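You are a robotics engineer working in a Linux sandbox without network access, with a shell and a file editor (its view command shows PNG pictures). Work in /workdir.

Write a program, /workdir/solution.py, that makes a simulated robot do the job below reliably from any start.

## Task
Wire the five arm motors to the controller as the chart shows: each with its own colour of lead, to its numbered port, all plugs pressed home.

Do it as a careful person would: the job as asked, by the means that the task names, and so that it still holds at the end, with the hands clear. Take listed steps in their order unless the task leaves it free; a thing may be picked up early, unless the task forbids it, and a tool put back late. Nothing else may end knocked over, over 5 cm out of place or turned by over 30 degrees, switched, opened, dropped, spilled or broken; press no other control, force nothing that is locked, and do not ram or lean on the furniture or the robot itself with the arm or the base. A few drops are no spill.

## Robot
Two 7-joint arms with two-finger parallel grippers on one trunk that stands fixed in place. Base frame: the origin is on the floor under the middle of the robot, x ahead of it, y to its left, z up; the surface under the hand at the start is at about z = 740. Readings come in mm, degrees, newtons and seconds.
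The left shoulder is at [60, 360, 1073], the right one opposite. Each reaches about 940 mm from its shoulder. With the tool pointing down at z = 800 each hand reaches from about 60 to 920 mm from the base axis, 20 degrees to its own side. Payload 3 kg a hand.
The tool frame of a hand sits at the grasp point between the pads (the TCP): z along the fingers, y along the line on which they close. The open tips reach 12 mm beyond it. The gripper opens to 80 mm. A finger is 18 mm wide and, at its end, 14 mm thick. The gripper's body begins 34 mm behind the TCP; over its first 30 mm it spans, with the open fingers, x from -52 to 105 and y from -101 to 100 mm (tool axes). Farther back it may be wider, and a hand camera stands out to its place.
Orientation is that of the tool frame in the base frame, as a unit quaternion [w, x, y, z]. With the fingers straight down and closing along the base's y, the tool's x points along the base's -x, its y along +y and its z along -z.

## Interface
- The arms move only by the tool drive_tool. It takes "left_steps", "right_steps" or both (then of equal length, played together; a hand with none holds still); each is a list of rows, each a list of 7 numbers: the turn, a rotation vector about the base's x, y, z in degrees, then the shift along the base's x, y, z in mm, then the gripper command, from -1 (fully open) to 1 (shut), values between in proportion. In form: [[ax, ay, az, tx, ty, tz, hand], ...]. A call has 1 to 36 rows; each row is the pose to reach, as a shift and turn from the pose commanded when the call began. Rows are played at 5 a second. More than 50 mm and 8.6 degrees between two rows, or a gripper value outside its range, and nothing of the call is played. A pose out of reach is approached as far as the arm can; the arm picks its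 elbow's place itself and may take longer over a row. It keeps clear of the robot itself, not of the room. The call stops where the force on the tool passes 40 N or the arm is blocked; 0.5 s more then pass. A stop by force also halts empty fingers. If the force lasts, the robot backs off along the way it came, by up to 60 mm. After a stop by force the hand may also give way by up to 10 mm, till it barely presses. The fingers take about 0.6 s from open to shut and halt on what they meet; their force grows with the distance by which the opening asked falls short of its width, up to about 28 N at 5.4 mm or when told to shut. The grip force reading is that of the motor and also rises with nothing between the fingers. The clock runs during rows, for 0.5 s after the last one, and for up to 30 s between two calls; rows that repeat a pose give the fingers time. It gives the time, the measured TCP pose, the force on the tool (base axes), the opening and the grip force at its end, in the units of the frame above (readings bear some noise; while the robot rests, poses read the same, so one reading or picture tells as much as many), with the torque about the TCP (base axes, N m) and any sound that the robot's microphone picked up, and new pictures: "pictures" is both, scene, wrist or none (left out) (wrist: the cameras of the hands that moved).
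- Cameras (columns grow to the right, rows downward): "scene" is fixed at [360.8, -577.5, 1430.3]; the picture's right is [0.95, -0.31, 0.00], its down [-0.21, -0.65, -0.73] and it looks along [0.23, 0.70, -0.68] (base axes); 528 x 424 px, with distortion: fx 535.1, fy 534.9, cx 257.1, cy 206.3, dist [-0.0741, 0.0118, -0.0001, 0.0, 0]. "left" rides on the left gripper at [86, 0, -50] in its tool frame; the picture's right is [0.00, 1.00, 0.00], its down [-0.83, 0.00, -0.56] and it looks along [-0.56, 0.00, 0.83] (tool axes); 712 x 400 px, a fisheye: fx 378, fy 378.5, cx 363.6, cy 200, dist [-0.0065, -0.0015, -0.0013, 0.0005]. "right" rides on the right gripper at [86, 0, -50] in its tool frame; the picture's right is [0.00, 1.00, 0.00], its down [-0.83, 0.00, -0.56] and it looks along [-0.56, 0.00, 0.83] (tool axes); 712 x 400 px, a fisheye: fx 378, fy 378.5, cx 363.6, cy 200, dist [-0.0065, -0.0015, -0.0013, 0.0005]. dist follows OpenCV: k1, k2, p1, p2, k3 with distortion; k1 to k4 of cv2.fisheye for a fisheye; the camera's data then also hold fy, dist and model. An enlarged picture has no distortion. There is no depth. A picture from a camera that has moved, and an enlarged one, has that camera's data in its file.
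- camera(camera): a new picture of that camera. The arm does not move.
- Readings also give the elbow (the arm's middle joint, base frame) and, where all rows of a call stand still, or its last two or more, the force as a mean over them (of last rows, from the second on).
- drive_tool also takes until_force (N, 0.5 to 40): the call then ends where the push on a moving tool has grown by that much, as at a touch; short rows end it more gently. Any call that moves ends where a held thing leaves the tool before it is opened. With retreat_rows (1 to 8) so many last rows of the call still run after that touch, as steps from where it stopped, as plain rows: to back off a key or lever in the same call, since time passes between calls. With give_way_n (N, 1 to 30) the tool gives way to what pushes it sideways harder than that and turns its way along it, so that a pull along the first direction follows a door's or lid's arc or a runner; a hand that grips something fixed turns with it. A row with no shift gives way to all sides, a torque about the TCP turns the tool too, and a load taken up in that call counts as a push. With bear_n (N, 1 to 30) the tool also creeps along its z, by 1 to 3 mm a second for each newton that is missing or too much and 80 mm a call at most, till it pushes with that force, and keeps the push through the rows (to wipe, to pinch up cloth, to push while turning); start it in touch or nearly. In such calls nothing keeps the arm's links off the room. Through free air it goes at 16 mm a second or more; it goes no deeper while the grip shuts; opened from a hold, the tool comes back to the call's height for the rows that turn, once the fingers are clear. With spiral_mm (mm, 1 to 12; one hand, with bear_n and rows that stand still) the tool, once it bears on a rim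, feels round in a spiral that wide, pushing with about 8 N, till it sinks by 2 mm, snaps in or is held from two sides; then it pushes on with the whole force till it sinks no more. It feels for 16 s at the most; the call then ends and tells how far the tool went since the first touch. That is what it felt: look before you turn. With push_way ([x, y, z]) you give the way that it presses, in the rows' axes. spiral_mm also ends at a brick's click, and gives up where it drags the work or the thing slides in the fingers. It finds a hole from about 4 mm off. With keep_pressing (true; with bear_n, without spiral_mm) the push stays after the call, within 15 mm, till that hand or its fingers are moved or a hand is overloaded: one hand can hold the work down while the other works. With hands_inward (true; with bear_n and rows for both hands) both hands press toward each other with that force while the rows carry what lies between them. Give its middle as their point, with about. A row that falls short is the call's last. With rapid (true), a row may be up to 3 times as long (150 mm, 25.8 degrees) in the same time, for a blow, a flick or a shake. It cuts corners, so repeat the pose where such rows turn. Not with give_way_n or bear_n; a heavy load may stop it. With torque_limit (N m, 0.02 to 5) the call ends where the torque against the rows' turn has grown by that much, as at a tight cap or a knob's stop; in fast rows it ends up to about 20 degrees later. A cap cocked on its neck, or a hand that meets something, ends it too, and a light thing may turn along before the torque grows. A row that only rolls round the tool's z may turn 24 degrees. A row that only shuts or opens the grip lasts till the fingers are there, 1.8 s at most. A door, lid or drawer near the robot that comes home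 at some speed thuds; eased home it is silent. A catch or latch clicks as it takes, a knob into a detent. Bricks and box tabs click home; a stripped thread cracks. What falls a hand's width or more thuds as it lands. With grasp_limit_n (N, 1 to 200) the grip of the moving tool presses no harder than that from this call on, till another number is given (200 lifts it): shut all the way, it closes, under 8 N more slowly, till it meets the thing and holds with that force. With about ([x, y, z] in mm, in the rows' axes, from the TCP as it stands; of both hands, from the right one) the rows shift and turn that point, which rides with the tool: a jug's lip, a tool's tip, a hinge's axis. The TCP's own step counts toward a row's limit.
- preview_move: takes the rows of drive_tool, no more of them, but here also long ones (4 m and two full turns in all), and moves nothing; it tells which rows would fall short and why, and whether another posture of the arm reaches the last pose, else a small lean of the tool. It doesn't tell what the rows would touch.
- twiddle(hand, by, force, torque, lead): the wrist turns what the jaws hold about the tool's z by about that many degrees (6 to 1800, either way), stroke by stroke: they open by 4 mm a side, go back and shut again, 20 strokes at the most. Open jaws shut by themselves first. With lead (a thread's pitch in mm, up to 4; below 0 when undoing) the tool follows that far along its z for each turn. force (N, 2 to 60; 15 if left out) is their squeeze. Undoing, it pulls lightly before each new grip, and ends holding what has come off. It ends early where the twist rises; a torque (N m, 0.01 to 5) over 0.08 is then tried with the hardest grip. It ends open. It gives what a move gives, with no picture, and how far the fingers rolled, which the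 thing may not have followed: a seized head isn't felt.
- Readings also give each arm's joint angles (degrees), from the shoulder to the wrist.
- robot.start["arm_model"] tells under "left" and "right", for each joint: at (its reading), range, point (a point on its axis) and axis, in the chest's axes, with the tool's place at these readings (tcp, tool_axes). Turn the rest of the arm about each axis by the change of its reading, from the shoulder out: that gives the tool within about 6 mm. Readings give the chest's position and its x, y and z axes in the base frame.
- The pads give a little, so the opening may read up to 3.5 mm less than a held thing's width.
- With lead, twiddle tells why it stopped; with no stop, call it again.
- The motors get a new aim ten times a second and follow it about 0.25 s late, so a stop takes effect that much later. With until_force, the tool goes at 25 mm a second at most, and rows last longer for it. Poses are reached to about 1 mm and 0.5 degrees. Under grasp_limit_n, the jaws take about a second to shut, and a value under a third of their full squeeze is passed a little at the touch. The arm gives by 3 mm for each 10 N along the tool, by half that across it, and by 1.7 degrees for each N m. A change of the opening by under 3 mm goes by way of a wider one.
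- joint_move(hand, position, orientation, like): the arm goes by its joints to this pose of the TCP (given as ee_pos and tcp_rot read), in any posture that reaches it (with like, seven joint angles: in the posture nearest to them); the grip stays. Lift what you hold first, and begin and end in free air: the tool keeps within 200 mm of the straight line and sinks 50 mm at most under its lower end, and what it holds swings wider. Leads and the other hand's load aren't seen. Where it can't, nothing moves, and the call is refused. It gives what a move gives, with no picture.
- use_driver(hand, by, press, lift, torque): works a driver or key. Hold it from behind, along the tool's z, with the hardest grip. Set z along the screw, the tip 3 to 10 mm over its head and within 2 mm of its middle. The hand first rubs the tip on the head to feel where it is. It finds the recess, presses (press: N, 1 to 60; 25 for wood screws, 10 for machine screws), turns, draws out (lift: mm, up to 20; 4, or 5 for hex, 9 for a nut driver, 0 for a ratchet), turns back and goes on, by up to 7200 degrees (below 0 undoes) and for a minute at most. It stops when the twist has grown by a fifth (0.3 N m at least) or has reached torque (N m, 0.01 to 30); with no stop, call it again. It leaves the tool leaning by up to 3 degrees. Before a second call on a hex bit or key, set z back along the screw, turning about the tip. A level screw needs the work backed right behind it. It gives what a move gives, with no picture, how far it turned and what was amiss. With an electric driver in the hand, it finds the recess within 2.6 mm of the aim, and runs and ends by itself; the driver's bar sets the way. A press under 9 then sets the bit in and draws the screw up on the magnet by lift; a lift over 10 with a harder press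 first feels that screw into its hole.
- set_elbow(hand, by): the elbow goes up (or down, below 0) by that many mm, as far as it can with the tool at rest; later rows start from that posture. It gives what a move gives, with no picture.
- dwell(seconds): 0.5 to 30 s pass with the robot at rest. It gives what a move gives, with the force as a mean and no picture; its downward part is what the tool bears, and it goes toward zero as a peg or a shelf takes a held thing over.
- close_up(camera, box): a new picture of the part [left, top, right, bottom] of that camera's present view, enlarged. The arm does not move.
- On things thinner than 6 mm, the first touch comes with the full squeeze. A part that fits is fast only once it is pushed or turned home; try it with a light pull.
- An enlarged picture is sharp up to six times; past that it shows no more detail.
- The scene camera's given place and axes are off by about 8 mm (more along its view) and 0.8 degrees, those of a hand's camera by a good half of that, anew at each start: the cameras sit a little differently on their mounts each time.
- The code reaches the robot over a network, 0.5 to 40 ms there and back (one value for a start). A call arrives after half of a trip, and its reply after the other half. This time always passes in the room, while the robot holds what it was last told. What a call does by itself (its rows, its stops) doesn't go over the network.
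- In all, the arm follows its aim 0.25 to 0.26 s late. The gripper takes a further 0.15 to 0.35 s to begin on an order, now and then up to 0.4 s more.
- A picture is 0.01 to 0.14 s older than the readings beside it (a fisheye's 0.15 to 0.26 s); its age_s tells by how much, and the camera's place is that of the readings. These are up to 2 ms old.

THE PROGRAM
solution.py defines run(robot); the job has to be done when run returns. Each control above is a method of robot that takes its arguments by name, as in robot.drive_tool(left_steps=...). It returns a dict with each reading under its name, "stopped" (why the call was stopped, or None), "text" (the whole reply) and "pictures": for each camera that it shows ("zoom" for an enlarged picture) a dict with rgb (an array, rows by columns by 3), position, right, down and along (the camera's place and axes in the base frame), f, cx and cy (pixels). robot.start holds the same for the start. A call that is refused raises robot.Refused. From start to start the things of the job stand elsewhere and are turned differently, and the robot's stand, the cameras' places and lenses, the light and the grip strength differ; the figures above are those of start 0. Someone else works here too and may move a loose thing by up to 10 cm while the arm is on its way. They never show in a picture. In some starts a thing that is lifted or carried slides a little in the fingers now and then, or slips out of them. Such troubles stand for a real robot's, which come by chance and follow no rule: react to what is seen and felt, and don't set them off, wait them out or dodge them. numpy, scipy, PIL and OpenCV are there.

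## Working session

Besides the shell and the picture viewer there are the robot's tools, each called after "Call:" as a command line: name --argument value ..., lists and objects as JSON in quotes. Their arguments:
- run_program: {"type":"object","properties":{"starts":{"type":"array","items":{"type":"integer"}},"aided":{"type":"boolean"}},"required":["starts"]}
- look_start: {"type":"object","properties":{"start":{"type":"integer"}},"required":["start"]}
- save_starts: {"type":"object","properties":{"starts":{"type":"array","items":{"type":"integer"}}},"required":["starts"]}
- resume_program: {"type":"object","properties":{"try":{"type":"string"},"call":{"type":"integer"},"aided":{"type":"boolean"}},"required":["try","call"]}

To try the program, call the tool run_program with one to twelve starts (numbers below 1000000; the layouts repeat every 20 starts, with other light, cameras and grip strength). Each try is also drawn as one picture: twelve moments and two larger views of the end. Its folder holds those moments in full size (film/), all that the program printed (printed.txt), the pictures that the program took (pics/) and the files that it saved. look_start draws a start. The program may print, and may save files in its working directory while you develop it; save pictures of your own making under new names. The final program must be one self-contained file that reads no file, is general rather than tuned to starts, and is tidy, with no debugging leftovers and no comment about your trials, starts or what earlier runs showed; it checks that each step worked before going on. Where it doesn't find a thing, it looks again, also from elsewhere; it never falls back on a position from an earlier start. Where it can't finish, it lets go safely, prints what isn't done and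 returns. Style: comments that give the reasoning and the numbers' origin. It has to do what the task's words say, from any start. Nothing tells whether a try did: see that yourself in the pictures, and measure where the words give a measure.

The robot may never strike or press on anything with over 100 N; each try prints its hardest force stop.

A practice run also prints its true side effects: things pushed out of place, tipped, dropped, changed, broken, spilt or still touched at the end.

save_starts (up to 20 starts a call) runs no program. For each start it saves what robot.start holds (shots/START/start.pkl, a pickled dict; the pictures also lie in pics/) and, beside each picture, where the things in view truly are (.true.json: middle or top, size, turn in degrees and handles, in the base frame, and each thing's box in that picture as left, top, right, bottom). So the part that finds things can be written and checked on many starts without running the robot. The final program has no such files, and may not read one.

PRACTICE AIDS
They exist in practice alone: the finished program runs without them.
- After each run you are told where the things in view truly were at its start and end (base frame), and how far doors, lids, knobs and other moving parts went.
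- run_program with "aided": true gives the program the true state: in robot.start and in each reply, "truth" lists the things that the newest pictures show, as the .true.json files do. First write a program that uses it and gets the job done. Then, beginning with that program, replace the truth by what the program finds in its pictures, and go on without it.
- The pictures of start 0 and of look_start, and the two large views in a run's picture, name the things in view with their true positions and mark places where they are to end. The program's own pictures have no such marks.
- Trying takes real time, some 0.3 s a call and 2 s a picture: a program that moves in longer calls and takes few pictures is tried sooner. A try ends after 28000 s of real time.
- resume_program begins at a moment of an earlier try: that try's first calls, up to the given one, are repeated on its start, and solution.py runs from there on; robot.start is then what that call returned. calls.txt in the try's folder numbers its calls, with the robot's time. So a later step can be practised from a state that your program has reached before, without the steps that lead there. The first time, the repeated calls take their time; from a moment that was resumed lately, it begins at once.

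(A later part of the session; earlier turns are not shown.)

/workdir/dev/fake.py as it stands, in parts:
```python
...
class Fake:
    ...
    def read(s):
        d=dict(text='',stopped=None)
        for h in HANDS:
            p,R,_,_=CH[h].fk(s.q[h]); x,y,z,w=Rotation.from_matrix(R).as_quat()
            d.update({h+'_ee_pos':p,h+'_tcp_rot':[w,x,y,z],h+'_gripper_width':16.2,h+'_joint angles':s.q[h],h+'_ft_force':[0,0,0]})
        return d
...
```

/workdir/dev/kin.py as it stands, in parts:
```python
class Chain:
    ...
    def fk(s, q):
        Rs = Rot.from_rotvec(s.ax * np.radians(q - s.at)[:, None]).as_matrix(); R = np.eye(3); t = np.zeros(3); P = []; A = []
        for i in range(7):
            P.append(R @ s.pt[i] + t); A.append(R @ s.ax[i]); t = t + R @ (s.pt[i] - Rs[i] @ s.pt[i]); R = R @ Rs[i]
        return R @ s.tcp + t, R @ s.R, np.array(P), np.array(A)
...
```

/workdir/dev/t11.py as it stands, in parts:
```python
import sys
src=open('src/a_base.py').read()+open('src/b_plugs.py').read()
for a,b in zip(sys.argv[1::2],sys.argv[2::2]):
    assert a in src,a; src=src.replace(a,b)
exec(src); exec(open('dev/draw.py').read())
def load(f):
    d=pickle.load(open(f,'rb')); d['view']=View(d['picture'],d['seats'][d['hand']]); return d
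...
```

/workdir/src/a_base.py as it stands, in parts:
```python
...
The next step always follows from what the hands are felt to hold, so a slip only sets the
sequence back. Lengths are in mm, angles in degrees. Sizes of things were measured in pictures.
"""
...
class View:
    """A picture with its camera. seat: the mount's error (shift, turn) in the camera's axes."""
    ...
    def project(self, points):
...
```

View /workdir/m.png

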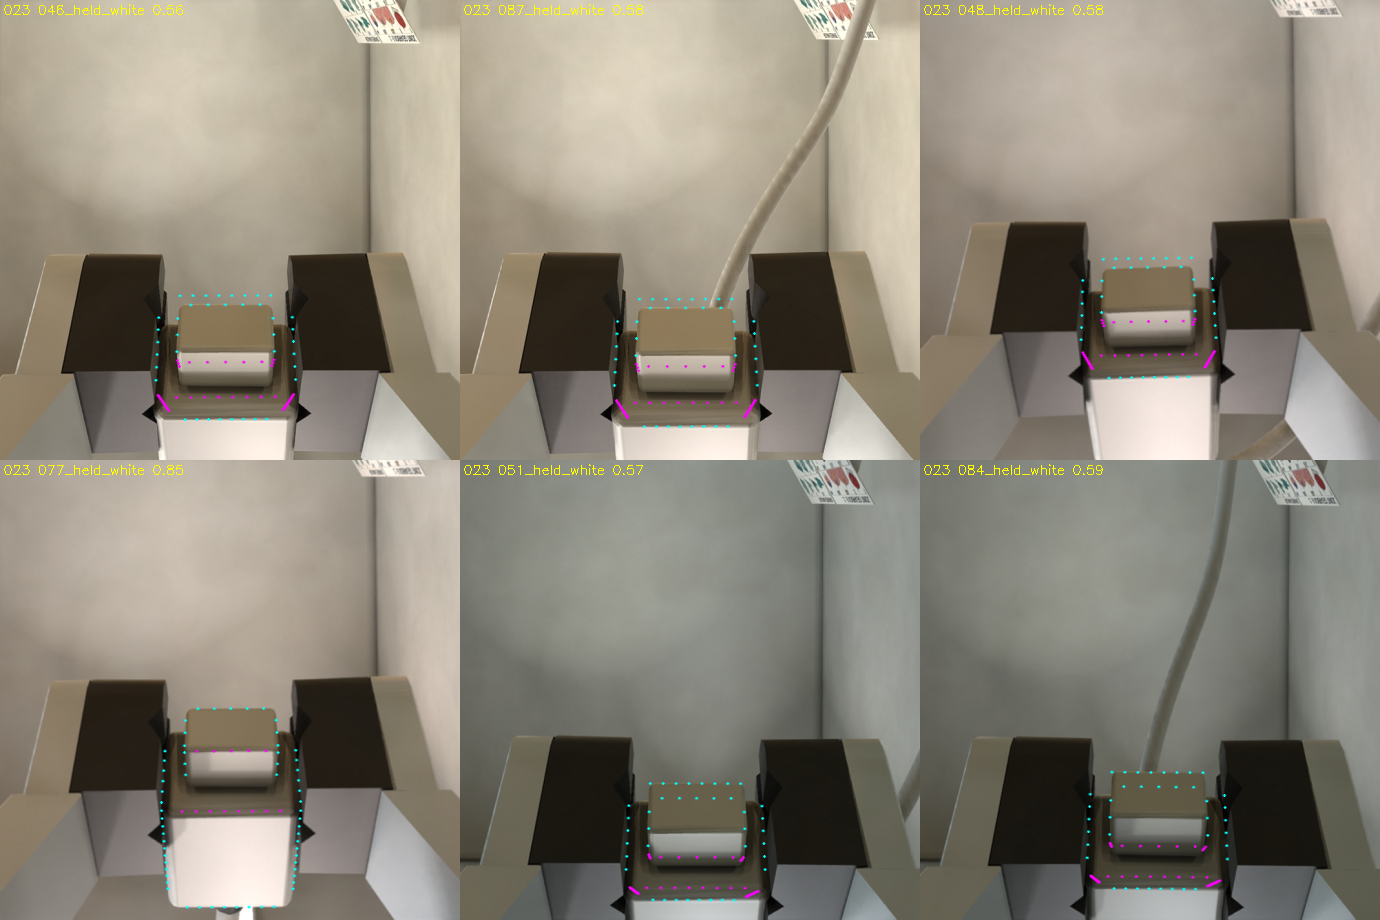

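```bash
cd /workdir && cat > dev/el.py <<'EOF'
exec(open('dev/body.py').read().split("if __name__")[0])
import re,sys
def pts(h,q):
    p,R,P,A=CH[h].fk(np.array(q,float))
    t=np.linalg.lstsq(np.c_[A[4],-A[5]],P[5]-P[4],rcond=None)[0]; W=P[4]+t[0]*A[4]
    return P[3],W,A[3],p
if __name__=='__main__':
  for f in sys.argv[2:]:
    print(f)
    for l in open(f):
        if l.startswith(('STEP','REGROUP')) or 'NOTE' in l and 'as much' not in l and 'snap' not in l: print('  ',l[:150].strip())
        for m in re.finditer(r'([lr]) \[([^\]]*)\] F\[([^\]]*)\] w[\d.]+ q\[([^\]]*)\]',l):
            h={'l':'left','r':'right'}[m[1]]; q=[int(v) for v in m[4].split()]
            E,W,ax,p=pts(h,q)
            if abs(E[1])>float(sys.argv[1]) or abs(W[1])>float(sys.argv[1]): print('     ',l.split()[0],h[0],'tcp',m[2],'q',q,'E',E.round(),'W',W.round(),'ax',ax.round(1))
EOF
python3 dev/el.py 425 runs/023_start2[368]/log.txt | cut -c1-190 | head -120
```

```text
runs/023_start23/log.txt
   STEP #13 t10.0 white {'left': None, 'right': None} [] 22:49:04
   STEP #21 t35.0 white {'left': 'any', 'right': None} [] 22:49:44
   STEP #31 t62.8 white {'left': 'any', 'right': 'side'} [] 22:50:48
   STEP #33 t67.9 white {'left': None, 'right': 'any'} [] 22:51:02
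   STEP #43 t91.5 white {'left': 'side', 'right': 'any'} [] 22:52:04
   STEP #52 t104.3 white {'left': None, 'right': 'rear'} [] 22:52:42
      #53 l tcp 434.7, 20.7, 1189.9 q [61, -29, -22, 144, 74, 30, -100] E [  45.  450. 1386.] W [ 317.  185. 1289.] ax [ 0.7  0.7 -0.2]
   NOTE #53 ['the left forearm leant on something, up to 19 N', 'stopped in row 8 (left hand): the arm was blocked (forearm on something outside); the
   NOTE #54 ['the left forearm leant on something, up to 23 N']
   REGROUP #54 t107.8 white setbacks 1 afresh False {'left': None, 'right': 'rear'} []
      #56 l tcp 453.9, 69.1, 1136.9 q [54, -26, -26, 146, 67, 40, -104] E [  47.  439. 1390.] W [ 352.  231. 1256.] ax [ 0.5  0.8 -0.2]
   NOTE #56 ['the left forearm leant on something, up to 30 N', 'stopped in row 4 (left hand): the arm was blocked (forearm on something outside); the
   REGROUP #57 t112.2 white setbacks 2 afresh False {'left': None, 'right': 'rear'} []
      #59 l tcp 453.0, 79.4, 1135.5 q [52, -27, -26, 146, 66, 41, -104] E [  41.  443. 1388.] W [ 354.  244. 1261.] ax [ 0.5  0.9 -0.2]
   NOTE #59 ['the left forearm leant on something, up to 10 N', 'stopped in row 5 (left hand): the arm was blocked; the commanded pose is now the meas
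   NOTE #60 ['the left forearm leant on something, up to 14 N']
   REGROUP #60 t115.7 white setbacks 3 afresh True {'left': None, 'right': 'rear'} []
   STEP #65 t129.1 white {'left': None, 'right': None} [] 22:53:33
   STEP #74 t152.5 white {'left': None, 'right': 'any'} [] 22:54:10
   STEP #84 t178.9 white {'left': 'side', 'right': 'any'} [] 22:55:09
   STEP #92 t191.6 white {'left': None, 'right': 'rear'} [] 22:55:39
      #93 l tcp 414.8, 10.7, 1237.3 q [53, -32, -10, 143, 81, 28, -98] E [  12.  447. 1384.] W [ 284.  172. 1321.] ax [ 0.7  0.7 -0.1]
   STEP #100 t213.4 white {'left': 'slant', 'right': 'rear'} [] 22:56:27
   REGROUP #102 t213.4 white setbacks 4 afresh False {'left': 'slant', 'right': 'any'} []
   STEP #104 t219.5 white {'left': None, 'right': 'any'} [] 22:56:41
runs/023_start26/log.txt
   STEP #13 t10.2 white {'left': None, 'right': None} [] 22:49:05
   STEP #21 t34.1 white {'left': 'any', 'right': None} [] 22:49:44
   STEP #29 t56.2 white {'left': 'any', 'right': 'side'} [] 22:50:35
   STEP #31 t61.4 white {'left': None, 'right': 'any'} [] 22:50:51
   REGROUP #35 t74.3 white setbacks 1 afresh False {'left': None, 'right': 'any'} []
   STEP #37 t82.0 white {'left': None, 'right': 'any'} [] 22:51:42
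   STEP #45 t100.8 white {'left': 'side', 'right': 'any'} [] 22:52:29
      #46 r tcp 450.6, -109.9, 1180.1 q [54, -26, -24, 130, 8, 63, -62] E [  46. -437. 1390.] W [ 375. -224. 1364.] ax [-0.5  0.8  0.2]
      #47 r tcp 450.4, -109.7, 1179.5 q [54, -26, -23, 130, 8, 63, -61] E [  45. -436. 1390.] W [ 371. -218. 1365.] ax [-0.5  0.8  0.2]
      #49 r tcp 451.9, -37.0, 1057.9 q [93, -25, -60, 145, 66, 30, -114] E [ 137. -452. 1377.] W [ 373. -196. 1195.] ax [-0.5  0.8  0.4]
      #50 r tcp 452.5, -25.5, 1050.9 q [97, -23, -62, 144, 70, 30, -117] E [ 143. -438. 1379.] W [ 371. -180. 1191.] ax [-0.6  0.7  0.3]
      #51 r tcp 452.3, -25.6, 1050.8 q [97, -23, -62, 144, 70, 30, -117] E [ 143. -438. 1379.] W [ 371. -180. 1191.] ax [-0.6  0.7  0.3]
      #53 r tcp 452.7, -94.2, 1091.4 q [77, -33, -52, 149, 52, 36, -105] E [  94. -501. 1366.] W [ 367. -261. 1215.] ax [-0.5  0.8  0.4]
   STEP #53 t113.1 white {'left': None, 'right': 'rear'} [] 22:53:02
      #54 l tcp 416.6, 11.6, 1237.4 q [48, -32, -7, 143, 83, 31, -98] E [   2.  440. 1384.] W [ 287.  177. 1323.] ax [ 0.7  0.7 -0.1]
   STEP #60 t132.6 white {'left': 'slant', 'right': 'rear'} [] 22:54:01
   REGROUP #62 t132.6 white setbacks 2 afresh False {'left': 'slant', 'right': 'any'} []
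   STEP #64 t138.1 white {'left': None, 'right': 'any'} [] 22:54:21
   STEP #74 t165.2 white {'left': 'side', 'right': 'any'} [] 22:55:42
      #75 r tcp 451.2, -109.1, 1180.1 q [78, -33, -42, 130, -7, 63, -49] E [  89. -490. 1371.] W [ 382. -228. 1358.] ax [-0.6  0.7  0.4]
      #76 r tcp 451.2, -109.1, 1180.1 q [78, -33, -42, 130, -7, 63, -50] E [  89. -490. 1371.] W [ 382. -228. 1358.] ax [-0.6  0.7  0.4]
      #78 r tcp 451.4, -24.7, 1070.9 q [98, -27, -60, 142, 9, 30, -62] E [ 146. -456. 1373.] W [ 370. -173. 1217.] ax [-0.6  0.7  0.4]
      #79 r tcp 451.6, -17.8, 1059.8 q [100, -26, -63, 142, 11, 28, -63] E [ 151. -451. 1373.] W [ 375. -174. 1207.] ax [-0.6  0.7  0.4]
      #80 r tcp 450.7, -17.7, 1059.1 q [100, -26, -63, 142, 11, 28, -63] E [ 151. -451. 1373.] W [ 375. -174. 1207.] ax [-0.6  0.7  0.4]
      #81 r tcp 450.0, -17.5, 1058.5 q [100, -25, -63, 142, 11, 28, -63] E [ 150. -445. 1375.] W [ 374. -172. 1205.] ax [-0.6  0.7  0.4]
      #83 r tcp 451.8, -61.9, 1123.9 q [86, -34, -52, 141, 4, 40, -58] E [ 116. -499. 1363.] W [ 376. -222. 1264.] ax [-0.6  0.7  0.4]
   STEP #83 t185.2 white {'left': None, 'right': 'rear'} [] 22:56:30
      #84 l tcp 414.1, 10.4, 1238.1 q [43, -32, -3, 143, 85, 32, -98] E [  -9.  430. 1385.] W [ 286.  177. 1324.] ax [ 0.6  0.8 -0. ]
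   REGROUP #87 t199.3 white setbacks 3 afresh True {'left': None, 'right': 'rear'} []
      #89 l tcp 419.0, 36.3, 1205.9 q [46, -32, -13, 150, 109, 42, -89] E [   4.  444. 1384.] W [ 305.  218. 1273.] ax [ 0.6  0.8 -0.1]
   NOTE #89 ['the left forearm leant on something, up to 22 N', 'stopped in row 5 (left hand): the arm was blocked (forearm on something outside); the
   NOTE #90 ['the left forearm leant on something, up to 13 N']
   REGROUP #90 t205.0 white setbacks 4 afresh False {'left': None, 'right': 'rear'} []
      #92 l tcp 420.6, 42.1, 1204.6 q [45, -32, -13, 150, 107, 44, -88] E [   3.  443. 1384.] W [ 308.  222. 1273.] ax [ 0.6  0.8 -0.1]
   NOTE #92 ['the left forearm leant on something, up to 16 N', 'stopped in row 5 (left hand): the arm was blocked (forearm on something outside); the
   NOTE #93 ['the left forearm leant on something, up to 4 N']
   REGROUP #93 t208.5 white setbacks 5 afresh False {'left': None, 'right': 'rear'} []
   NOTE #95 ['the left forearm leant on something, up to 14 N']
   STEP #95 t213.8 white {'left': None, 'right': 'rear'} [] 22:57:57
runs/023_start28/log.txt
   STEP #13 t10.7 white {'left': None, 'right': None} [] 22:49:05
   STEP #22 t33.7 white {'left': 'any', 'right': None} [] 22:49:43
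   STEP #30 t57.8 white {'left': 'any', 'right': 'side'} [] 22:50:38
   STEP #32 t62.9 white {'left': None, 'right': 'any'} [] 22:50:52
   REGROUP #36 t75.4 white setbacks 1 afresh False {'left': None, 'right': 'any'} []
   STEP #38 t83.3 white {'left': None, 'right': 'any'} [] 22:51:41
   STEP #48 t104.7 white {'left': 'side', 'right': 'any'} [] 22:52:30
   STEP #57 t118.0 white {'left': None, 'right': 'rear'} [] 22:53:04
   STEP #71 t147.2 white {'left': 'slant', 'right': 'rear'} [] 22:54:26
   REGROUP #73 t147.2 white setbacks 2 afresh False {'left': 'slant', 'right': 'any'} []
   STEP #75 t153.2 white {'left': None, 'right': 'any'} [] 22:54:45
   STEP #81 t174.0 white {'left': 'side', 'right': 'any'} [] 22:55:37
   STEP #89 t187.4 white {'left': None, 'right': 'rear'} [] 22:56:07
   REGROUP #93 t200.6 white setbacks 3 afresh True {'left': None, 'right': 'rear'} []
   STEP #98 t218.6 white {'left': None, 'right': None} [] 22:57:10
   REGROUP #101 t221.0 white setbacks 4 afresh False {'left': None, 'right': None} []
   STEP #105 t234.8 white {'left': None, 'right': None} [] 22:57:56
```

```bash
cd /workdir && cat > dev/hs.py <<'EOF'
import re,sys,numpy as np
G=[];B=[]
for f in sys.argv[1:]:
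    for l in open(f):
        m=re.match(r'\s+hang #(\d+) ([\d.]+) guess \[(.*?)\] c \[(.*?)\] yaw (\S+) tilt (\d+) \| true \[(.*?)\] yaw (\S+) tilt (\S+)',l)
        if m:
            c=np.array(m[4].split(),float); t=np.array(m[7].split(','),float); g=np.array(m[3].split(),float)
            (G if np.linalg.norm(c-t)<10 else B).append((float(m[2]),f[5:16],m[1],(t-g).round().tolist(),m[6],m[9]))
print(len(G),np.percentile([g[0] for g in G],[0,5,10,25,50,90]))
for g in sorted(G)[:8]: print('good',g)
for g in sorted(B): print('bad',g)
EOF
python3 dev/hs.py runs/02[0-3]*/log.txt
```

```text
118 [0.45   0.6285 0.667  0.7    0.73   0.8   ]
good (0.45, '020_start20', '82', [0.0, -8.0, -1.0], '11', '8')
good (0.5, '020_start20', '25', [14.0, 15.0, 1.0], '15', '6')
good (0.53, '023_start26', '66', [10.0, 33.0, 3.0], '13', '14')
good (0.55, '020_start20', '105', [-8.0, 13.0, -1.0], '13', '13')
good (0.61, '021_start21', '26', [-7.0, 8.0, -2.0], '9', '7')
good (0.62, '023_start26', '55', [-23.0, 33.0, 3.0], '15', '15')
good (0.63, '020_start20', '27', [1.0, 0.0, -2.0], '5', '6')
good (0.63, '022_start26', '26', [-5.0, 9.0, -1.0], '9', '7')
bad (0.33, '023_start26', '87', [-55.0, -49.0, 56.0], '92', '74')
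bad (0.41, '023_start28', '93', [-74.0, 8.0, 78.0], '70', '51')
bad (0.48, '022_start26', '176', [35.0, 16.0, -91.0], '12', '32')
bad (0.48, '023_start26', '35', [-51.0, -5.0, 26.0], '33', '21')
bad (0.48, '023_start28', '36', [-52.0, -5.0, 25.0], '24', '22')
bad (0.54, '022_start26', '174', [19.0, 4.0, 2.0], '12', '32')
bad (0.54, '023_start26', '33', [14.0, 55.0, -6.0], '32', '28')
bad (0.54, '023_start28', '34', [15.0, 56.0, -3.0], '33', '28')
bad (0.61, '023_start26', '85', [-14.0, 24.0, 0.0], '52', '74')
bad (0.62, '023_start28', '91', [-7.0, 32.0, 20.0], '29', '54')
bad (0.65, '023_start23', '37', [6.0, 44.0, -1.0], '32', '25')
bad (0.66, '022_start26', '147', [35.0, 0.0, 1.0], '23', '18')
bad (0.84, '022_start23', '23', [-42.0, -39.0, -15.0], '3', '7')
```

```bash
cd /workdir && ls runs/023_start23 runs/023_start23/film | head -80; python3 - <<'EOF'
import pickle,json
d=pickle.load(open('/workdir/runs/023_start23/046_held_white.pkl','rb'))
print(d['board'],d['chart'])
import glob
for f in sorted(glob.glob('/workdir/shots/3/pics/*.true.json')):
    T=json.load(open(f)); T=T if isinstance(T,list) else T.get('things',T)
    print(f,[(t['name'],t.get('centre') or t.get('top'),t.get('size')) for t in T if 'plug' not in t['name'] and 'socket' not in t['name'] and 'port' not in t['name']])
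EOF
```

```text
runs/023_start23:
013_calib_None.pkl
013_chart_None.pkl
015_lying_white.pkl
016_lying_white.pkl
018_lying_white.pkl
023_hang_white.pkl
025_hang_white.pkl
027_hang_white.pkl
029_hang_white.pkl
035_hang_white.pkl
037_hang_white.pkl
039_hang_white.pkl
041_hang_white.pkl
046_held_white.pkl
067_lying_white.pkl
068_lying_white.pkl
070_lying_white.pkl
076_hang_white.pkl
078_hang_white.pkl
080_hang_white.pkl
082_hang_white.pkl
087_held_white.pkl
094_hang_white.pkl
096_hang_white.pkl
098_hang_white.pkl
101_held_white.pkl
102_held_white.pkl
calls.txt
film
film.png
log.txt
pics
printed.txt
solution.py
state_100.pkl
state_104.pkl
state_13.pkl
state_21.pkl
state_31.pkl
state_33.pkl
state_43.pkl
state_52.pkl
state_65.pkl
state_74.pkl
state_84.pkl
state_92.pkl

runs/023_start23/film:
00_0s.png
01_17s.png
02_42s.png
03_57s.png
04_78s.png
05_92s.png
06_111s.png
07_127s.png
08_151s.png
09_170s.png
10_204s.png
11_220s.png
(array([631.24901583, -60.13740586, 789.9992991 ]), array([[ 0.99999924, -0.00123532,  0.        ],
       [ 0.00123532,  0.99999924,  0.        ],
       [ 0.        ,  0.        ,  1.        ]])) (array([ 866.80436537, -138.47053677,  739.9992991 ]), array([[ 0.99182035, -0.12764165,  0.        ],
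       [ 0.12764165,  0.99182035,  0.        ],
       [ 0.        ,  0.        ,  1.        ]]))
/workdir/shots/3/pics/000_left.true.json [('red motor lead', [720.0, 259.0, 743.0], None), ('yellow motor lead', [749.0, -336.0, 743.0], None), ('green motor lead', [553.0, 262.0, 743.0], None), ('blue motor lead', [482.0, -284.0, 743.0], None), ('white motor lead', [884.0, 216.0, 743.0], None)]
/workdir/shots/3/pics/000_right.true.json [('red motor lead', [720.0, 259.0, 743.0], None), ('yellow motor lead', [749.0, -336.0, 743.0], None), ('green motor lead', [553.0, 262.0, 743.0], None), ('blue motor lead', [482.0, -284.0, 743.0], None), ('white motor lead', [884.0, 216.0, 743.0], None)]
/workdir/shots/3/pics/000_scene.true.json [('red motor lead', [720.0, 259.0, 743.0], None), ('yellow motor lead', [749.0, -336.0, 743.0], None), ('green motor lead', [553.0, 262.0, 743.0], None), ('blue motor lead', [482.0, -284.0, 743.0], None), ('white motor lead', [884.0, 216.0, 743.0], None)]
```

View /workdir/runs/023_start23/film/06_111s.png

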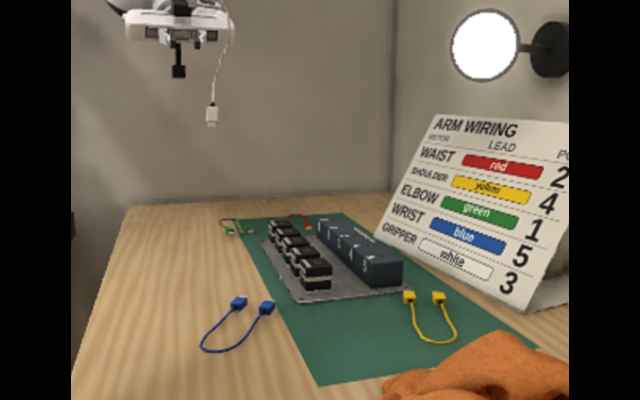

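```bash
cd /workdir && cat > dev/wall.py <<'EOF'
for f in ('src/a_base.py','src/b_plugs.py','dev/draw.py'): exec(open(f).read())
ims=[]
for s in (3,0):
    st=pickle.load(open(f'shots/{s}/start.pkl','rb'))
    for cam in ('scene','left'):
        v=View(st['pictures'][cam]); im=cv2.resize(v.rgb,None,None,1.4,1.4).copy()
        for y in range(450,751,50):
            for x in range(300,1001,50):
                u=v.project(np.array([x,y,740.]))*1.4
                cv2.circle(im,(int(u[0]),int(u[1])),1,(255,0,0) if y%100==0 else (0,0,255),-1)
            u=v.project(np.array([600,y,740.]))*1.4; cv2.putText(im,str(y),(int(u[0]),int(u[1])),0,.35,(255,255,0))
        ims.append(cv2.copyMakeBorder(im,0,600-im.shape[0],0,0,0)[:, :740])
cv2.imwrite('m.png',np.vstack([np.hstack([i[:,:739] for i in ims[:2]]),np.hstack([i[:,:739] for i in ims[2:]])])[...,::-1])
EOF
python3 dev/wall.py
```

```text
(no output)
```

View /workdir/m.png

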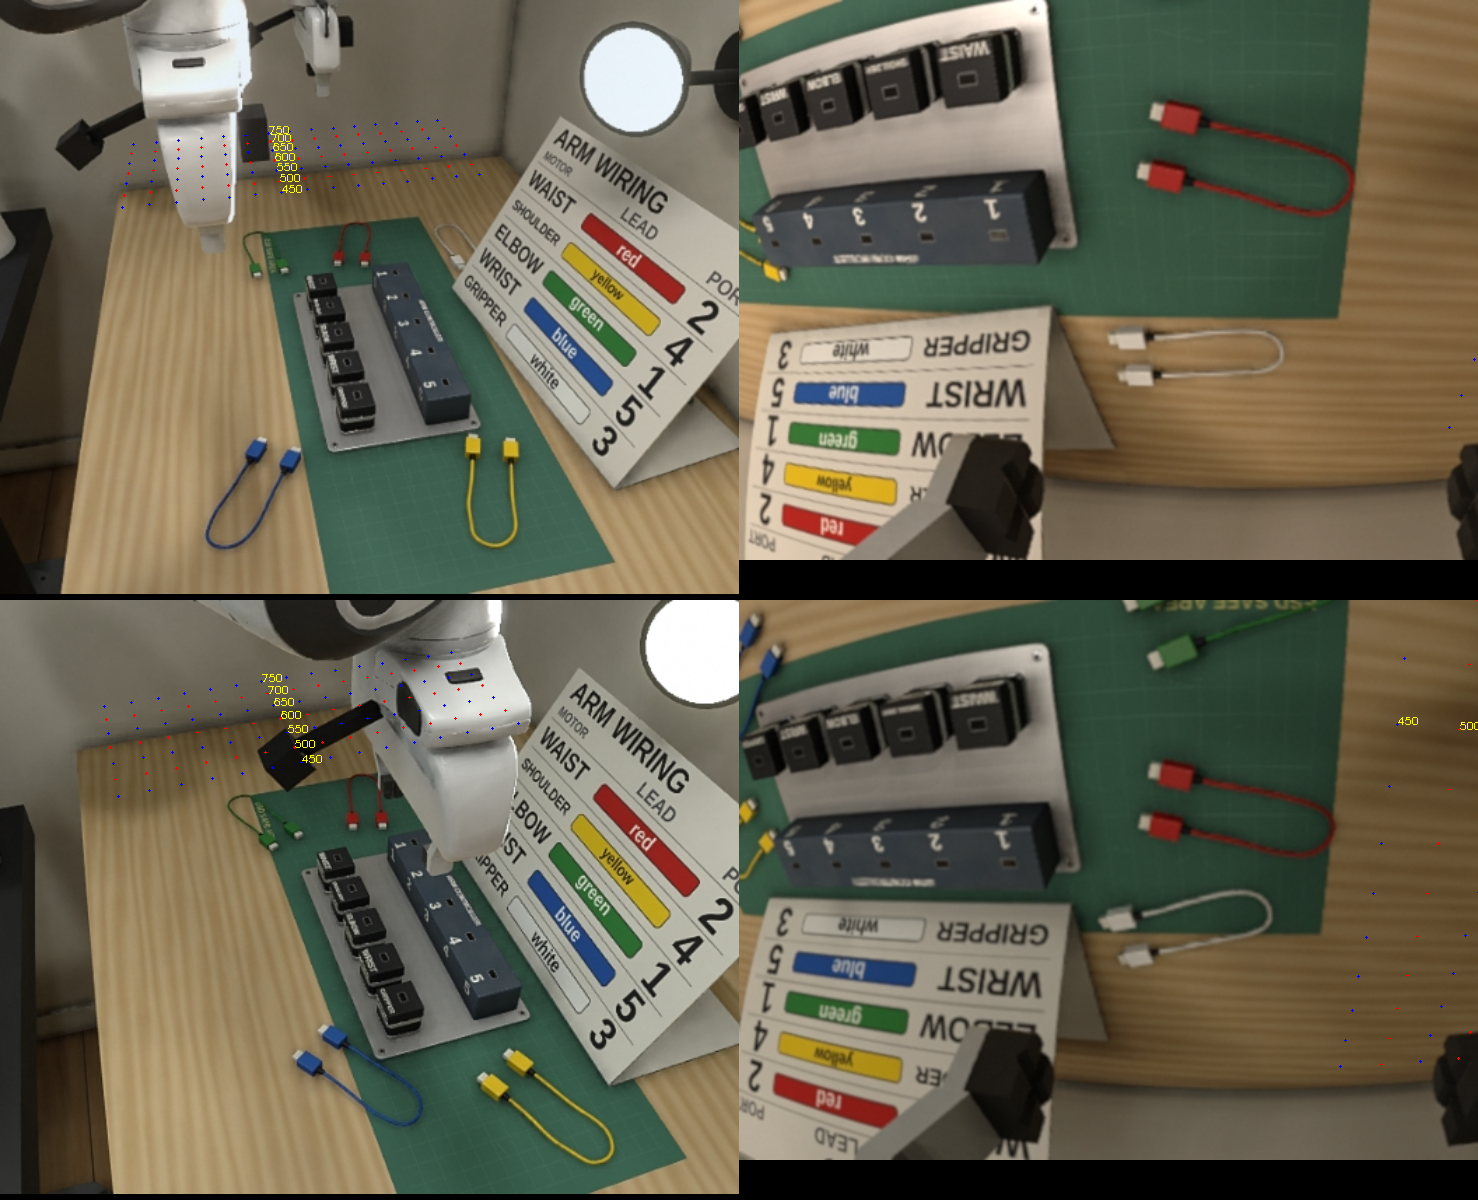

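```bash
cd /workdir && cat > dev/el2.py <<'EOF'
exec(open('dev/el.py').read().split("if __name__=='__main__':\n  for")[0])
for f in sys.argv[2:]:
    print(f); last=None
    for l in open(f):
        if l.startswith(('STEP','REGROUP')): print('  ',l[:80].strip())
        for m in re.finditer(r'([lr]) \[([^\]]*)\] F\[([^\]]*)\] w[\d.]+ q\[([^\]]*)\]',l):
            h={'l':'left','r':'right'}[m[1]]; q=np.array([int(v) for v in m[4].split()])
            if h[0]!=sys.argv[1] or last is not None and abs(q-last).max()<7: continue
            last=q; E,W,ax,p=pts(h,q)
            print('     ',l.split()[0],'tcp',p.round(),'q',q,'E',E.round(),'W',W.round())
EOF
python3 dev/el2.py l runs/023_start23/log.txt | head -60 | cut -c1-150;  python3 dev/el2.py l runs/021_start21/log.txt | head -70 | cut -c1-150
```

```text
runs/023_start23/log.txt
      #3 tcp [651.  69. 941.] q [ 19  27   8 101  -4  52  29] E [ 261.  279. 1317.] W [ 574.  113. 1148.]
      #6 tcp [ 539.   73. 1016.] q [ 29  -2   1 138 -54  20  77] E [ 122.  324. 1392.] W [ 404.  161. 1173.]
      #11 tcp [684.  37. 946.] q [ 16  35  14  88  -9  58 -58] E [ 292.  273. 1286.] W [ 610.   86. 1153.]
   STEP #13 t10.0 white {'left': None, 'right': None} [] 22:49:04
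      #14 tcp [ 650.  242. 1079.] q [  1   9  11 106  -2  65 -77] E [ 189.  342. 1372.] W [ 563.  261. 1286.]
      #17 tcp [853. 161. 842.] q [  5  57  11  73  15  29 -50] E [ 366.  317. 1177.] W [703. 222. 999.]
      #19 tcp [848. 150. 776.] q [  7  65  10  68  16  27 -52] E [ 377.  307. 1133.] W [702. 210. 936.]
      #20 tcp [865. 132. 767.] q [  8  71  11  59  16  28 -51] E [ 380.  299. 1099.] W [714. 197. 921.]
   STEP #21 t35.0 white {'left': 'any', 'right': None} [] 22:49:44
      #22 tcp [ 480.  -45. 1233.] q [ 26  -5  13 105  18  67 -56] E [  99.  320. 1395.] W [ 404.   73. 1409.]
      #24 tcp [ 487.  -53. 1236.] q [ 22  -5  24 105 -10  63  36] E [  91.  311. 1394.] W [ 364.   29. 1406.]
   STEP #31 t62.8 white {'left': 'any', 'right': 'side'} [] 22:50:48
      #32 tcp [ 479.  105. 1119.] q [ 42 -19 -18 137  34  51 -85] E [  56.  398. 1397.] W [ 392.  229. 1285.]
   STEP #33 t67.9 white {'left': None, 'right': 'any'} [] 22:51:02
      #34 tcp [ 479.  102. 1042.] q [  50   -8  -36  144   83   63 -134] E [ 111.  374. 1395.] W [ 417.  277. 1169.]
      #36 tcp [503.  31. 996.] q [  47   19  -33  128   93   92 -159] E [ 208.  268. 1349.] W [ 501.  235. 1091.]
      #38 tcp [ 486.   53. 1021.] q [  53    2  -34  135   78   67 -148] E [ 144.  324. 1386.] W [ 452.  223. 1164.]
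      #40 tcp [509.  80. 998.] q [  51   12  -40  132   85   82 -153] E [ 181.  294. 1369.] W [ 486.  265. 1123.]
      #42 tcp [497.  32. 982.] q [  55   12  -36  132   88   73 -152] E [ 175.  281. 1368.] W [ 470.  208. 1120.]
   STEP #43 t91.5 white {'left': 'side', 'right': 'any'} [] 22:52:04
      #44 tcp [ 474.   -5. 1035.] q [  63   -3  -30  136   79   44 -118] E [ 122.  330. 1392.] W [ 400.  142. 1189.]
      #52 tcp [ 476.   47. 1068.] q [  59  -12  -31  140   68   44 -112] E [  98.  379. 1397.] W [ 395.  195. 1216.]
   STEP #52 t104.3 white {'left': None, 'right': 'rear'} [] 22:52:42
      #53 tcp [ 434.   21. 1188.] q [  61  -29  -22  144   74   30 -100] E [  45.  450. 1386.] W [ 317.  185. 1289.]
      #54 tcp [ 460.   34. 1139.] q [  60  -22  -27  142   70   37 -105] E [  67.  422. 1394.] W [ 357.  193. 1261.]
   REGROUP #54 t107.8 white setbacks 1 afresh False {'left': None, 'right': 'rear'}
   REGROUP #57 t112.2 white setbacks 2 afresh False {'left': None, 'right': 'rear'}
      #59 tcp [ 459.   85. 1141.] q [  52  -27  -26  146   66   41 -104] E [  41.  443. 1388.] W [ 354.  244. 1261.]
   REGROUP #60 t115.7 white setbacks 3 afresh True {'left': None, 'right': 'rear'}
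      #62 tcp [ 651.  237. 1085.] q [ 37  10 -27 105   5  66 -82] E [ 184.  313. 1371.] W [ 563.  251. 1291.]
   STEP #65 t129.1 white {'left': None, 'right': None} [] 22:53:33
      #66 tcp [ 503.  139. 1062.] q [ 44  -9 -17 130  -3  58 -61] E [  97.  358. 1397.] W [ 424.  183. 1268.]
      #69 tcp [ 646.  239. 1079.] q [ 40  10 -30 106   5  66 -82] E [ 182.  311. 1372.] W [ 561.  249. 1287.]
   STEP #74 t152.5 white {'left': None, 'right': 'any'} [] 22:54:10
      #75 tcp [ 481.  103. 1038.] q [  42   -7  -28  144   84   63 -135] E [ 111.  366. 1396.] W [ 417.  275. 1167.]
      #77 tcp [477.  65. 981.] q [  40   20  -29  141  109  104 -152] E [ 220.  278. 1345.] W [ 444.  284. 1022.]
      #81 tcp [465.  48. 989.] q [  42   14  -26  147  118   97 -153] E [ 194.  288. 1362.] W [ 407.  261. 1032.]
   STEP #84 t178.9 white {'left': 'side', 'right': 'any'} [] 22:55:09
      #85 tcp [ 481.    3. 1037.] q [  52   -3  -20  136   79   44 -118] E [ 120.  329. 1393.] W [ 403.  148. 1190.]
      #92 tcp [ 479.   46. 1076.] q [  48  -11  -21  139   70   47 -114] E [  92.  368. 1398.] W [ 399.  196. 1223.]
   STEP #92 t191.6 white {'left': None, 'right': 'rear'} [] 22:55:39
      #93 tcp [ 414.    7. 1239.] q [ 53 -32 -10 143  81  28 -98] E [  12.  447. 1384.] W [ 284.  172. 1321.]
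      #95 tcp [ 443.  -25. 1235.] q [ 41 -23   1 135  70  31 -24] E [  23.  390. 1396.] W [ 311.  132. 1329.]
      #97 tcp [ 432.  -39. 1232.] q [ 41 -20  -2 131  66  45 -20] E [  39.  382. 1398.] W [ 339.  137. 1338.]
   STEP #100 t213.4 white {'left': 'slant', 'right': 'rear'} [] 22:56:27
   REGROUP #102 t213.4 white setbacks 4 afresh False {'left': 'slant', 'right': 'an
      #104 tcp [ 651.  248. 1081.] q [ 26   9 -16 106   2  65 -80] E [ 185.  324. 1373.] W [ 563.  260. 1288.]
   STEP #104 t219.5 white {'left': None, 'right': 'any'} [] 22:56:41
runs/021_start21/log.txt
      #3 tcp [594. 114. 942.] q [ 16  16   9 118  -3  46  26] E [ 215.  302. 1354.] W [ 515.  155. 1148.]
      #6 tcp [ 485.  124. 1013.] q [ 13 -14  14 152 -50  15  72] E [  57.  340. 1399.] W [ 346.  211. 1167.]
      #11 tcp [638.  84. 960.] q [ 31  22  -6 106   3  51 -67] E [ 231.  267. 1335.] W [ 553.  121. 1165.]
   STEP #13 t10.0 yellow {'left': None, 'right': None} [] 21:38:57
      #14 tcp [ 603.  284. 1084.] q [ 20  -1 -12 118   0  62 -83] E [ 136.  350. 1390.] W [ 512.  297. 1289.]
   STEP #22 t28.0 yellow {'left': None, 'right': 'any'} [] 21:39:23
      #23 tcp [ 451.  103. 1041.] q [  36  -12  -21  149   84   62 -134] E [  85.  378. 1398.] W [ 388.  277. 1170.]
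      #25 tcp [446.  64. 979.] q [  35   12  -22  146  104   93 -164] E [ 193.  305. 1366.] W [ 418.  277. 1045.]
      #29 tcp [444.  61. 994.] q [  36    6  -21  149  107   86 -162] E [ 166.  319. 1379.] W [ 400.  268. 1068.]
      #31 tcp [442.   6. 991.] q [  40    9  -17  146  115   84 -163] E [ 173.  297. 1373.] W [ 398.  216. 1062.]
   STEP #32 t50.3 yellow {'left': 'side', 'right': 'any'} [] 21:40:15
      #33 tcp [ 453.    1. 1043.] q [  44   -7  -10  140   81   43 -119] E [ 100.  341. 1397.] W [ 377.  149. 1194.]
      #40 tcp [ 453.   52. 1073.] q [  40  -15  -12  144   72   46 -113] E [  68.  376. 1399.] W [ 371.  201. 1220.]
   STEP #40 t62.7 yellow {'left': None, 'right': 'rear'} [] 21:40:47
      #41 tcp [ 409.    5. 1241.] q [ 46 -32  -4 143  83  31 -98] E [  -4.  434. 1385.] W [ 280.  170. 1324.]
      #43 tcp [ 414.  -37. 1239.] q [ 39 -26   9 138  60  23 -80] E [   1.  391. 1393.] W [ 268.  111. 1324.]
      #45 tcp [ 421.  -51. 1238.] q [ 44 -23   6 136  73  19 -89] E [  19.  387. 1396.] W [ 272.   96. 1321.]
      #47 tcp [ 446.  -82. 1207.] q [ 44 -14   8 131  73  14 -87] E [  54.  350. 1399.] W [ 291.   54. 1298.]
   STEP #48 t79.5 yellow {'left': 'slant', 'right': 'rear'} [] 21:41:28
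      #51 tcp [533. -13. 874.] q [  38   22   -2  126  127   31 -149] E [ 215.  242. 1335.] W [ 438.   84. 1053.]
   STEP #56 t92.3 yellow {'left': 'slant', 'right': None} ['4'] 21:42:09
      #57 tcp [586.  57. 842.] q [ 77  41 -36 129  42 -12  11] E [ 165.  120. 1268.] W [388.  71. 948.]
      #59 tcp [577.  44. 817.] q [ 74  46 -30 128  42 -23  14] E [ 176.  105. 1241.] W [370.  68. 902.]
      #63 tcp [535.  53. 976.] q [113  30 -80 129  35  38  11] E [  68.  171. 1340.] W [ 400.   70. 1155.]
   STEP #63 t108.4 green {'left': None, 'right': None} ['4', 'SHOULDER'] 21:42:45
      #64 tcp [ 600.  289. 1078.] q [ 112    2 -105  118    2   63  -84] E [ 138.  340. 1390.] W [ 514.  297. 1286.]
      #68 tcp [491. 213. 841.] q [  29   14  -16  140   52   42 -138] E [ 205.  306. 1360.] W [ 448.  268. 1054.]
      #70 tcp [493. 200. 776.] q [  33   24  -13  138   60   29 -139] E [ 239.  266. 1329.] W [437. 222. 993.]
   STEP #72 t127.4 green {'left': 'any', 'right': None} ['4', 'SHOULDER'] 21:43:12
      #73 tcp [ 455.  -40. 1227.] q [ 43  -8  -2 109  16  67 -53] E [  89.  336. 1397.] W [ 386.   79. 1405.]
      #75 tcp [ 467.  -47. 1247.] q [ 41  -9   2 109   8  61 -23] E [  82.  337. 1398.] W [ 369.   69. 1413.]
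   STEP #80 t147.2 green {'left': 'any', 'right': 'side'} ['4', 'SHOULDER'] 21:44:0
      #81 tcp [ 449.  108. 1182.] q [ 42 -24 -13 130  13  64 -65] E [  31.  411. 1394.] W [ 369.  212. 1364.]
      #84 tcp [ 452.   31. 1065.] q [ 52 -13 -17 140  41  39 -84] E [  82.  370. 1399.] W [ 365.  156. 1230.]
      #88 tcp [ 453.   62. 1126.] q [ 48 -21 -17 139  34  46 -80] E [  51.  406. 1396.] W [ 364.  196. 1284.]
   STEP #88 t159.1 green {'left': 'rear', 'right': None} ['4', 'SHOULDER'] 21:44:32
      #89 tcp [ 438.   45. 1403.] q [ 44 -13  -9  88  14  92 -53] E [  75.  363. 1399.] W [ 364.  167. 1577.]
      #91 tcp [ 454.   51. 1393.] q [ 40 -16  -2  94   1  83  -4] E [  56.  367. 1400.] W [ 339.  147. 1560.]
   STEP #97 t177.6 green {'left': 'rear', 'right': 'slant'} ['4', 'SHOULDER'] 21:45
      #100 tcp [684. 115. 829.] q [ 28  39  -7 100   5  40  19] E [ 296.  246. 1267.] W [ 594.  142. 1033.]
   STEP #105 t189.8 green {'left': None, 'right': 'slant'} ['4', '1', 'SHOULDER'] 2
      #106 tcp [ 599.  284. 1083.] q [ 13  -1  -5 118   0  63 -82] E [ 136.  350. 1390.] W [ 512.  297. 1290.]
   STEP #113 t206.4 white {'left': None, 'right': None} ['4', '1', 'ELBOW', 'SHOULD
      #118 tcp [731. 231. 848.] q [  11   39   -2   96   15   45 -100] E [ 319.  313. 1267.] W [ 645.  263. 1054.]
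      #120 tcp [731. 236. 770.] q [   9   48    0   93   16   40 -101] E [ 346.  315. 1223.] W [648. 267. 977.]
   STEP #122 t228.9 white {'left': 'any', 'right': None} ['4', '1', 'ELBOW', 'SHOUL
      #123 tcp [678. 226. 947.] q [ 11  22  -1 108  14  50 -98] E [ 251.  324. 1335.] W [ 594.  265. 1152.]
   REGROUP #123 t230.9 white setbacks 1 afresh False {'left': 'any', 'right': None}
      #125 tcp [ 604.  293. 1084.] q [ 11  -1  -4 118   0  62 -82] E [ 136.  351. 1390.] W [ 513.  305. 1290.]
   STEP #127 t237.9 white {'left': None, 'right': None} ['4', '1', 'ELBOW', 'SHOULD
      #128 tcp [ 452.  192. 1057.] q [ 18 -20   5 142   2  58 -68] E [  28.  363. 1398.] W [ 370.  224. 1264.]
      #131 tcp [769. 222. 842.] q [ 11  47   0  82   0  52 -88] E [ 342.  305. 1228.] W [ 686.  238. 1051.]
      #133 tcp [774. 221. 772.] q [ 11  55   0  79   0  46 -88] E [ 360.  302. 1187.] W [688. 238. 979.]
   STEP #135 t259.2 white {'left': 'any', 'right': None} ['4', '1', 'ELBOW', 'SHOUL
      #136 tcp [ 471.  -42. 1245.] q [ 15 -10  25 109  14  62 -29] E [  69.  321. 1397.] W [ 370.   70. 1412.]
      #138 tcp [ 432.  -51. 1257.] q [ 19  -7  21 102  22  78 -74] E [  86.  320. 1396.] W [ 384.   68. 1442.]
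   STEP #143 t280.9 white {'left': 'any', 'right': 'side'} ['4', '1', 'ELBOW', 'SHO
      #144 tcp [ 454.  111. 1187.] q [ 12 -24  12 129  25  67 -75] E [   3.  355. 1395.] W [ 364.  203. 1372.]
      #147 tcp [ 459.   30. 1070.] q [ 21 -12  12 138  50  44 -90] E [  66.  339. 1399.] W [ 371.  151. 1239.]
      #151 tcp [ 451.   61. 1122.] q [ 19 -19   9 137  45  54 -87] E [  31.  356. 1398.] W [ 369.  187. 1290.]
   STEP #151 t292.9 white {'left': 'rear', 'right': None} ['4', '1', 'ELBOW', 'SHOU
      #152 tcp [ 456.   46. 1395.] q [  9 -15  20  91  17  87 -35] E [  49.  333. 1398.] W [ 354.  151. 1565.]
      #154 tcp [ 407.   58. 1395.] q [  18    0   14   69   19  122 -118] E [ 130.  316. 1389.] W [ 409.  142. 1604.]
   STEP #159 t311.8 white {'left': 'rear', 'right': 'slant'} ['4', '1', 'ELBOW', 'S
      #162 tcp [694. -10. 841.] q [ 22  49  11  80 -11  51  36] E [ 324.  236. 1219.] W [ 619.   42. 1047.]
   STEP #167 t326.6 white {'left': None, 'right': 'slant'} ['3', '4', '1', 'ELBOW',
      #168 tcp [ 604.  293. 1075.] q [ -8   0  15 118   0  62 -83] E [ 142.  350. 1389.] W [ 517.  304. 1282.]
   REGROUP #190 t370.5 white setbacks 2 afresh False {'left': None, 'right': 'any'}
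   STEP #194 t380.8 white {'left': None, 'right': None} ['3', '4', '1', 'ELBOW', 'SException ignored on flushing sys.stdout:
BrokenPipeError: [Errno 32] Broken pipe
```

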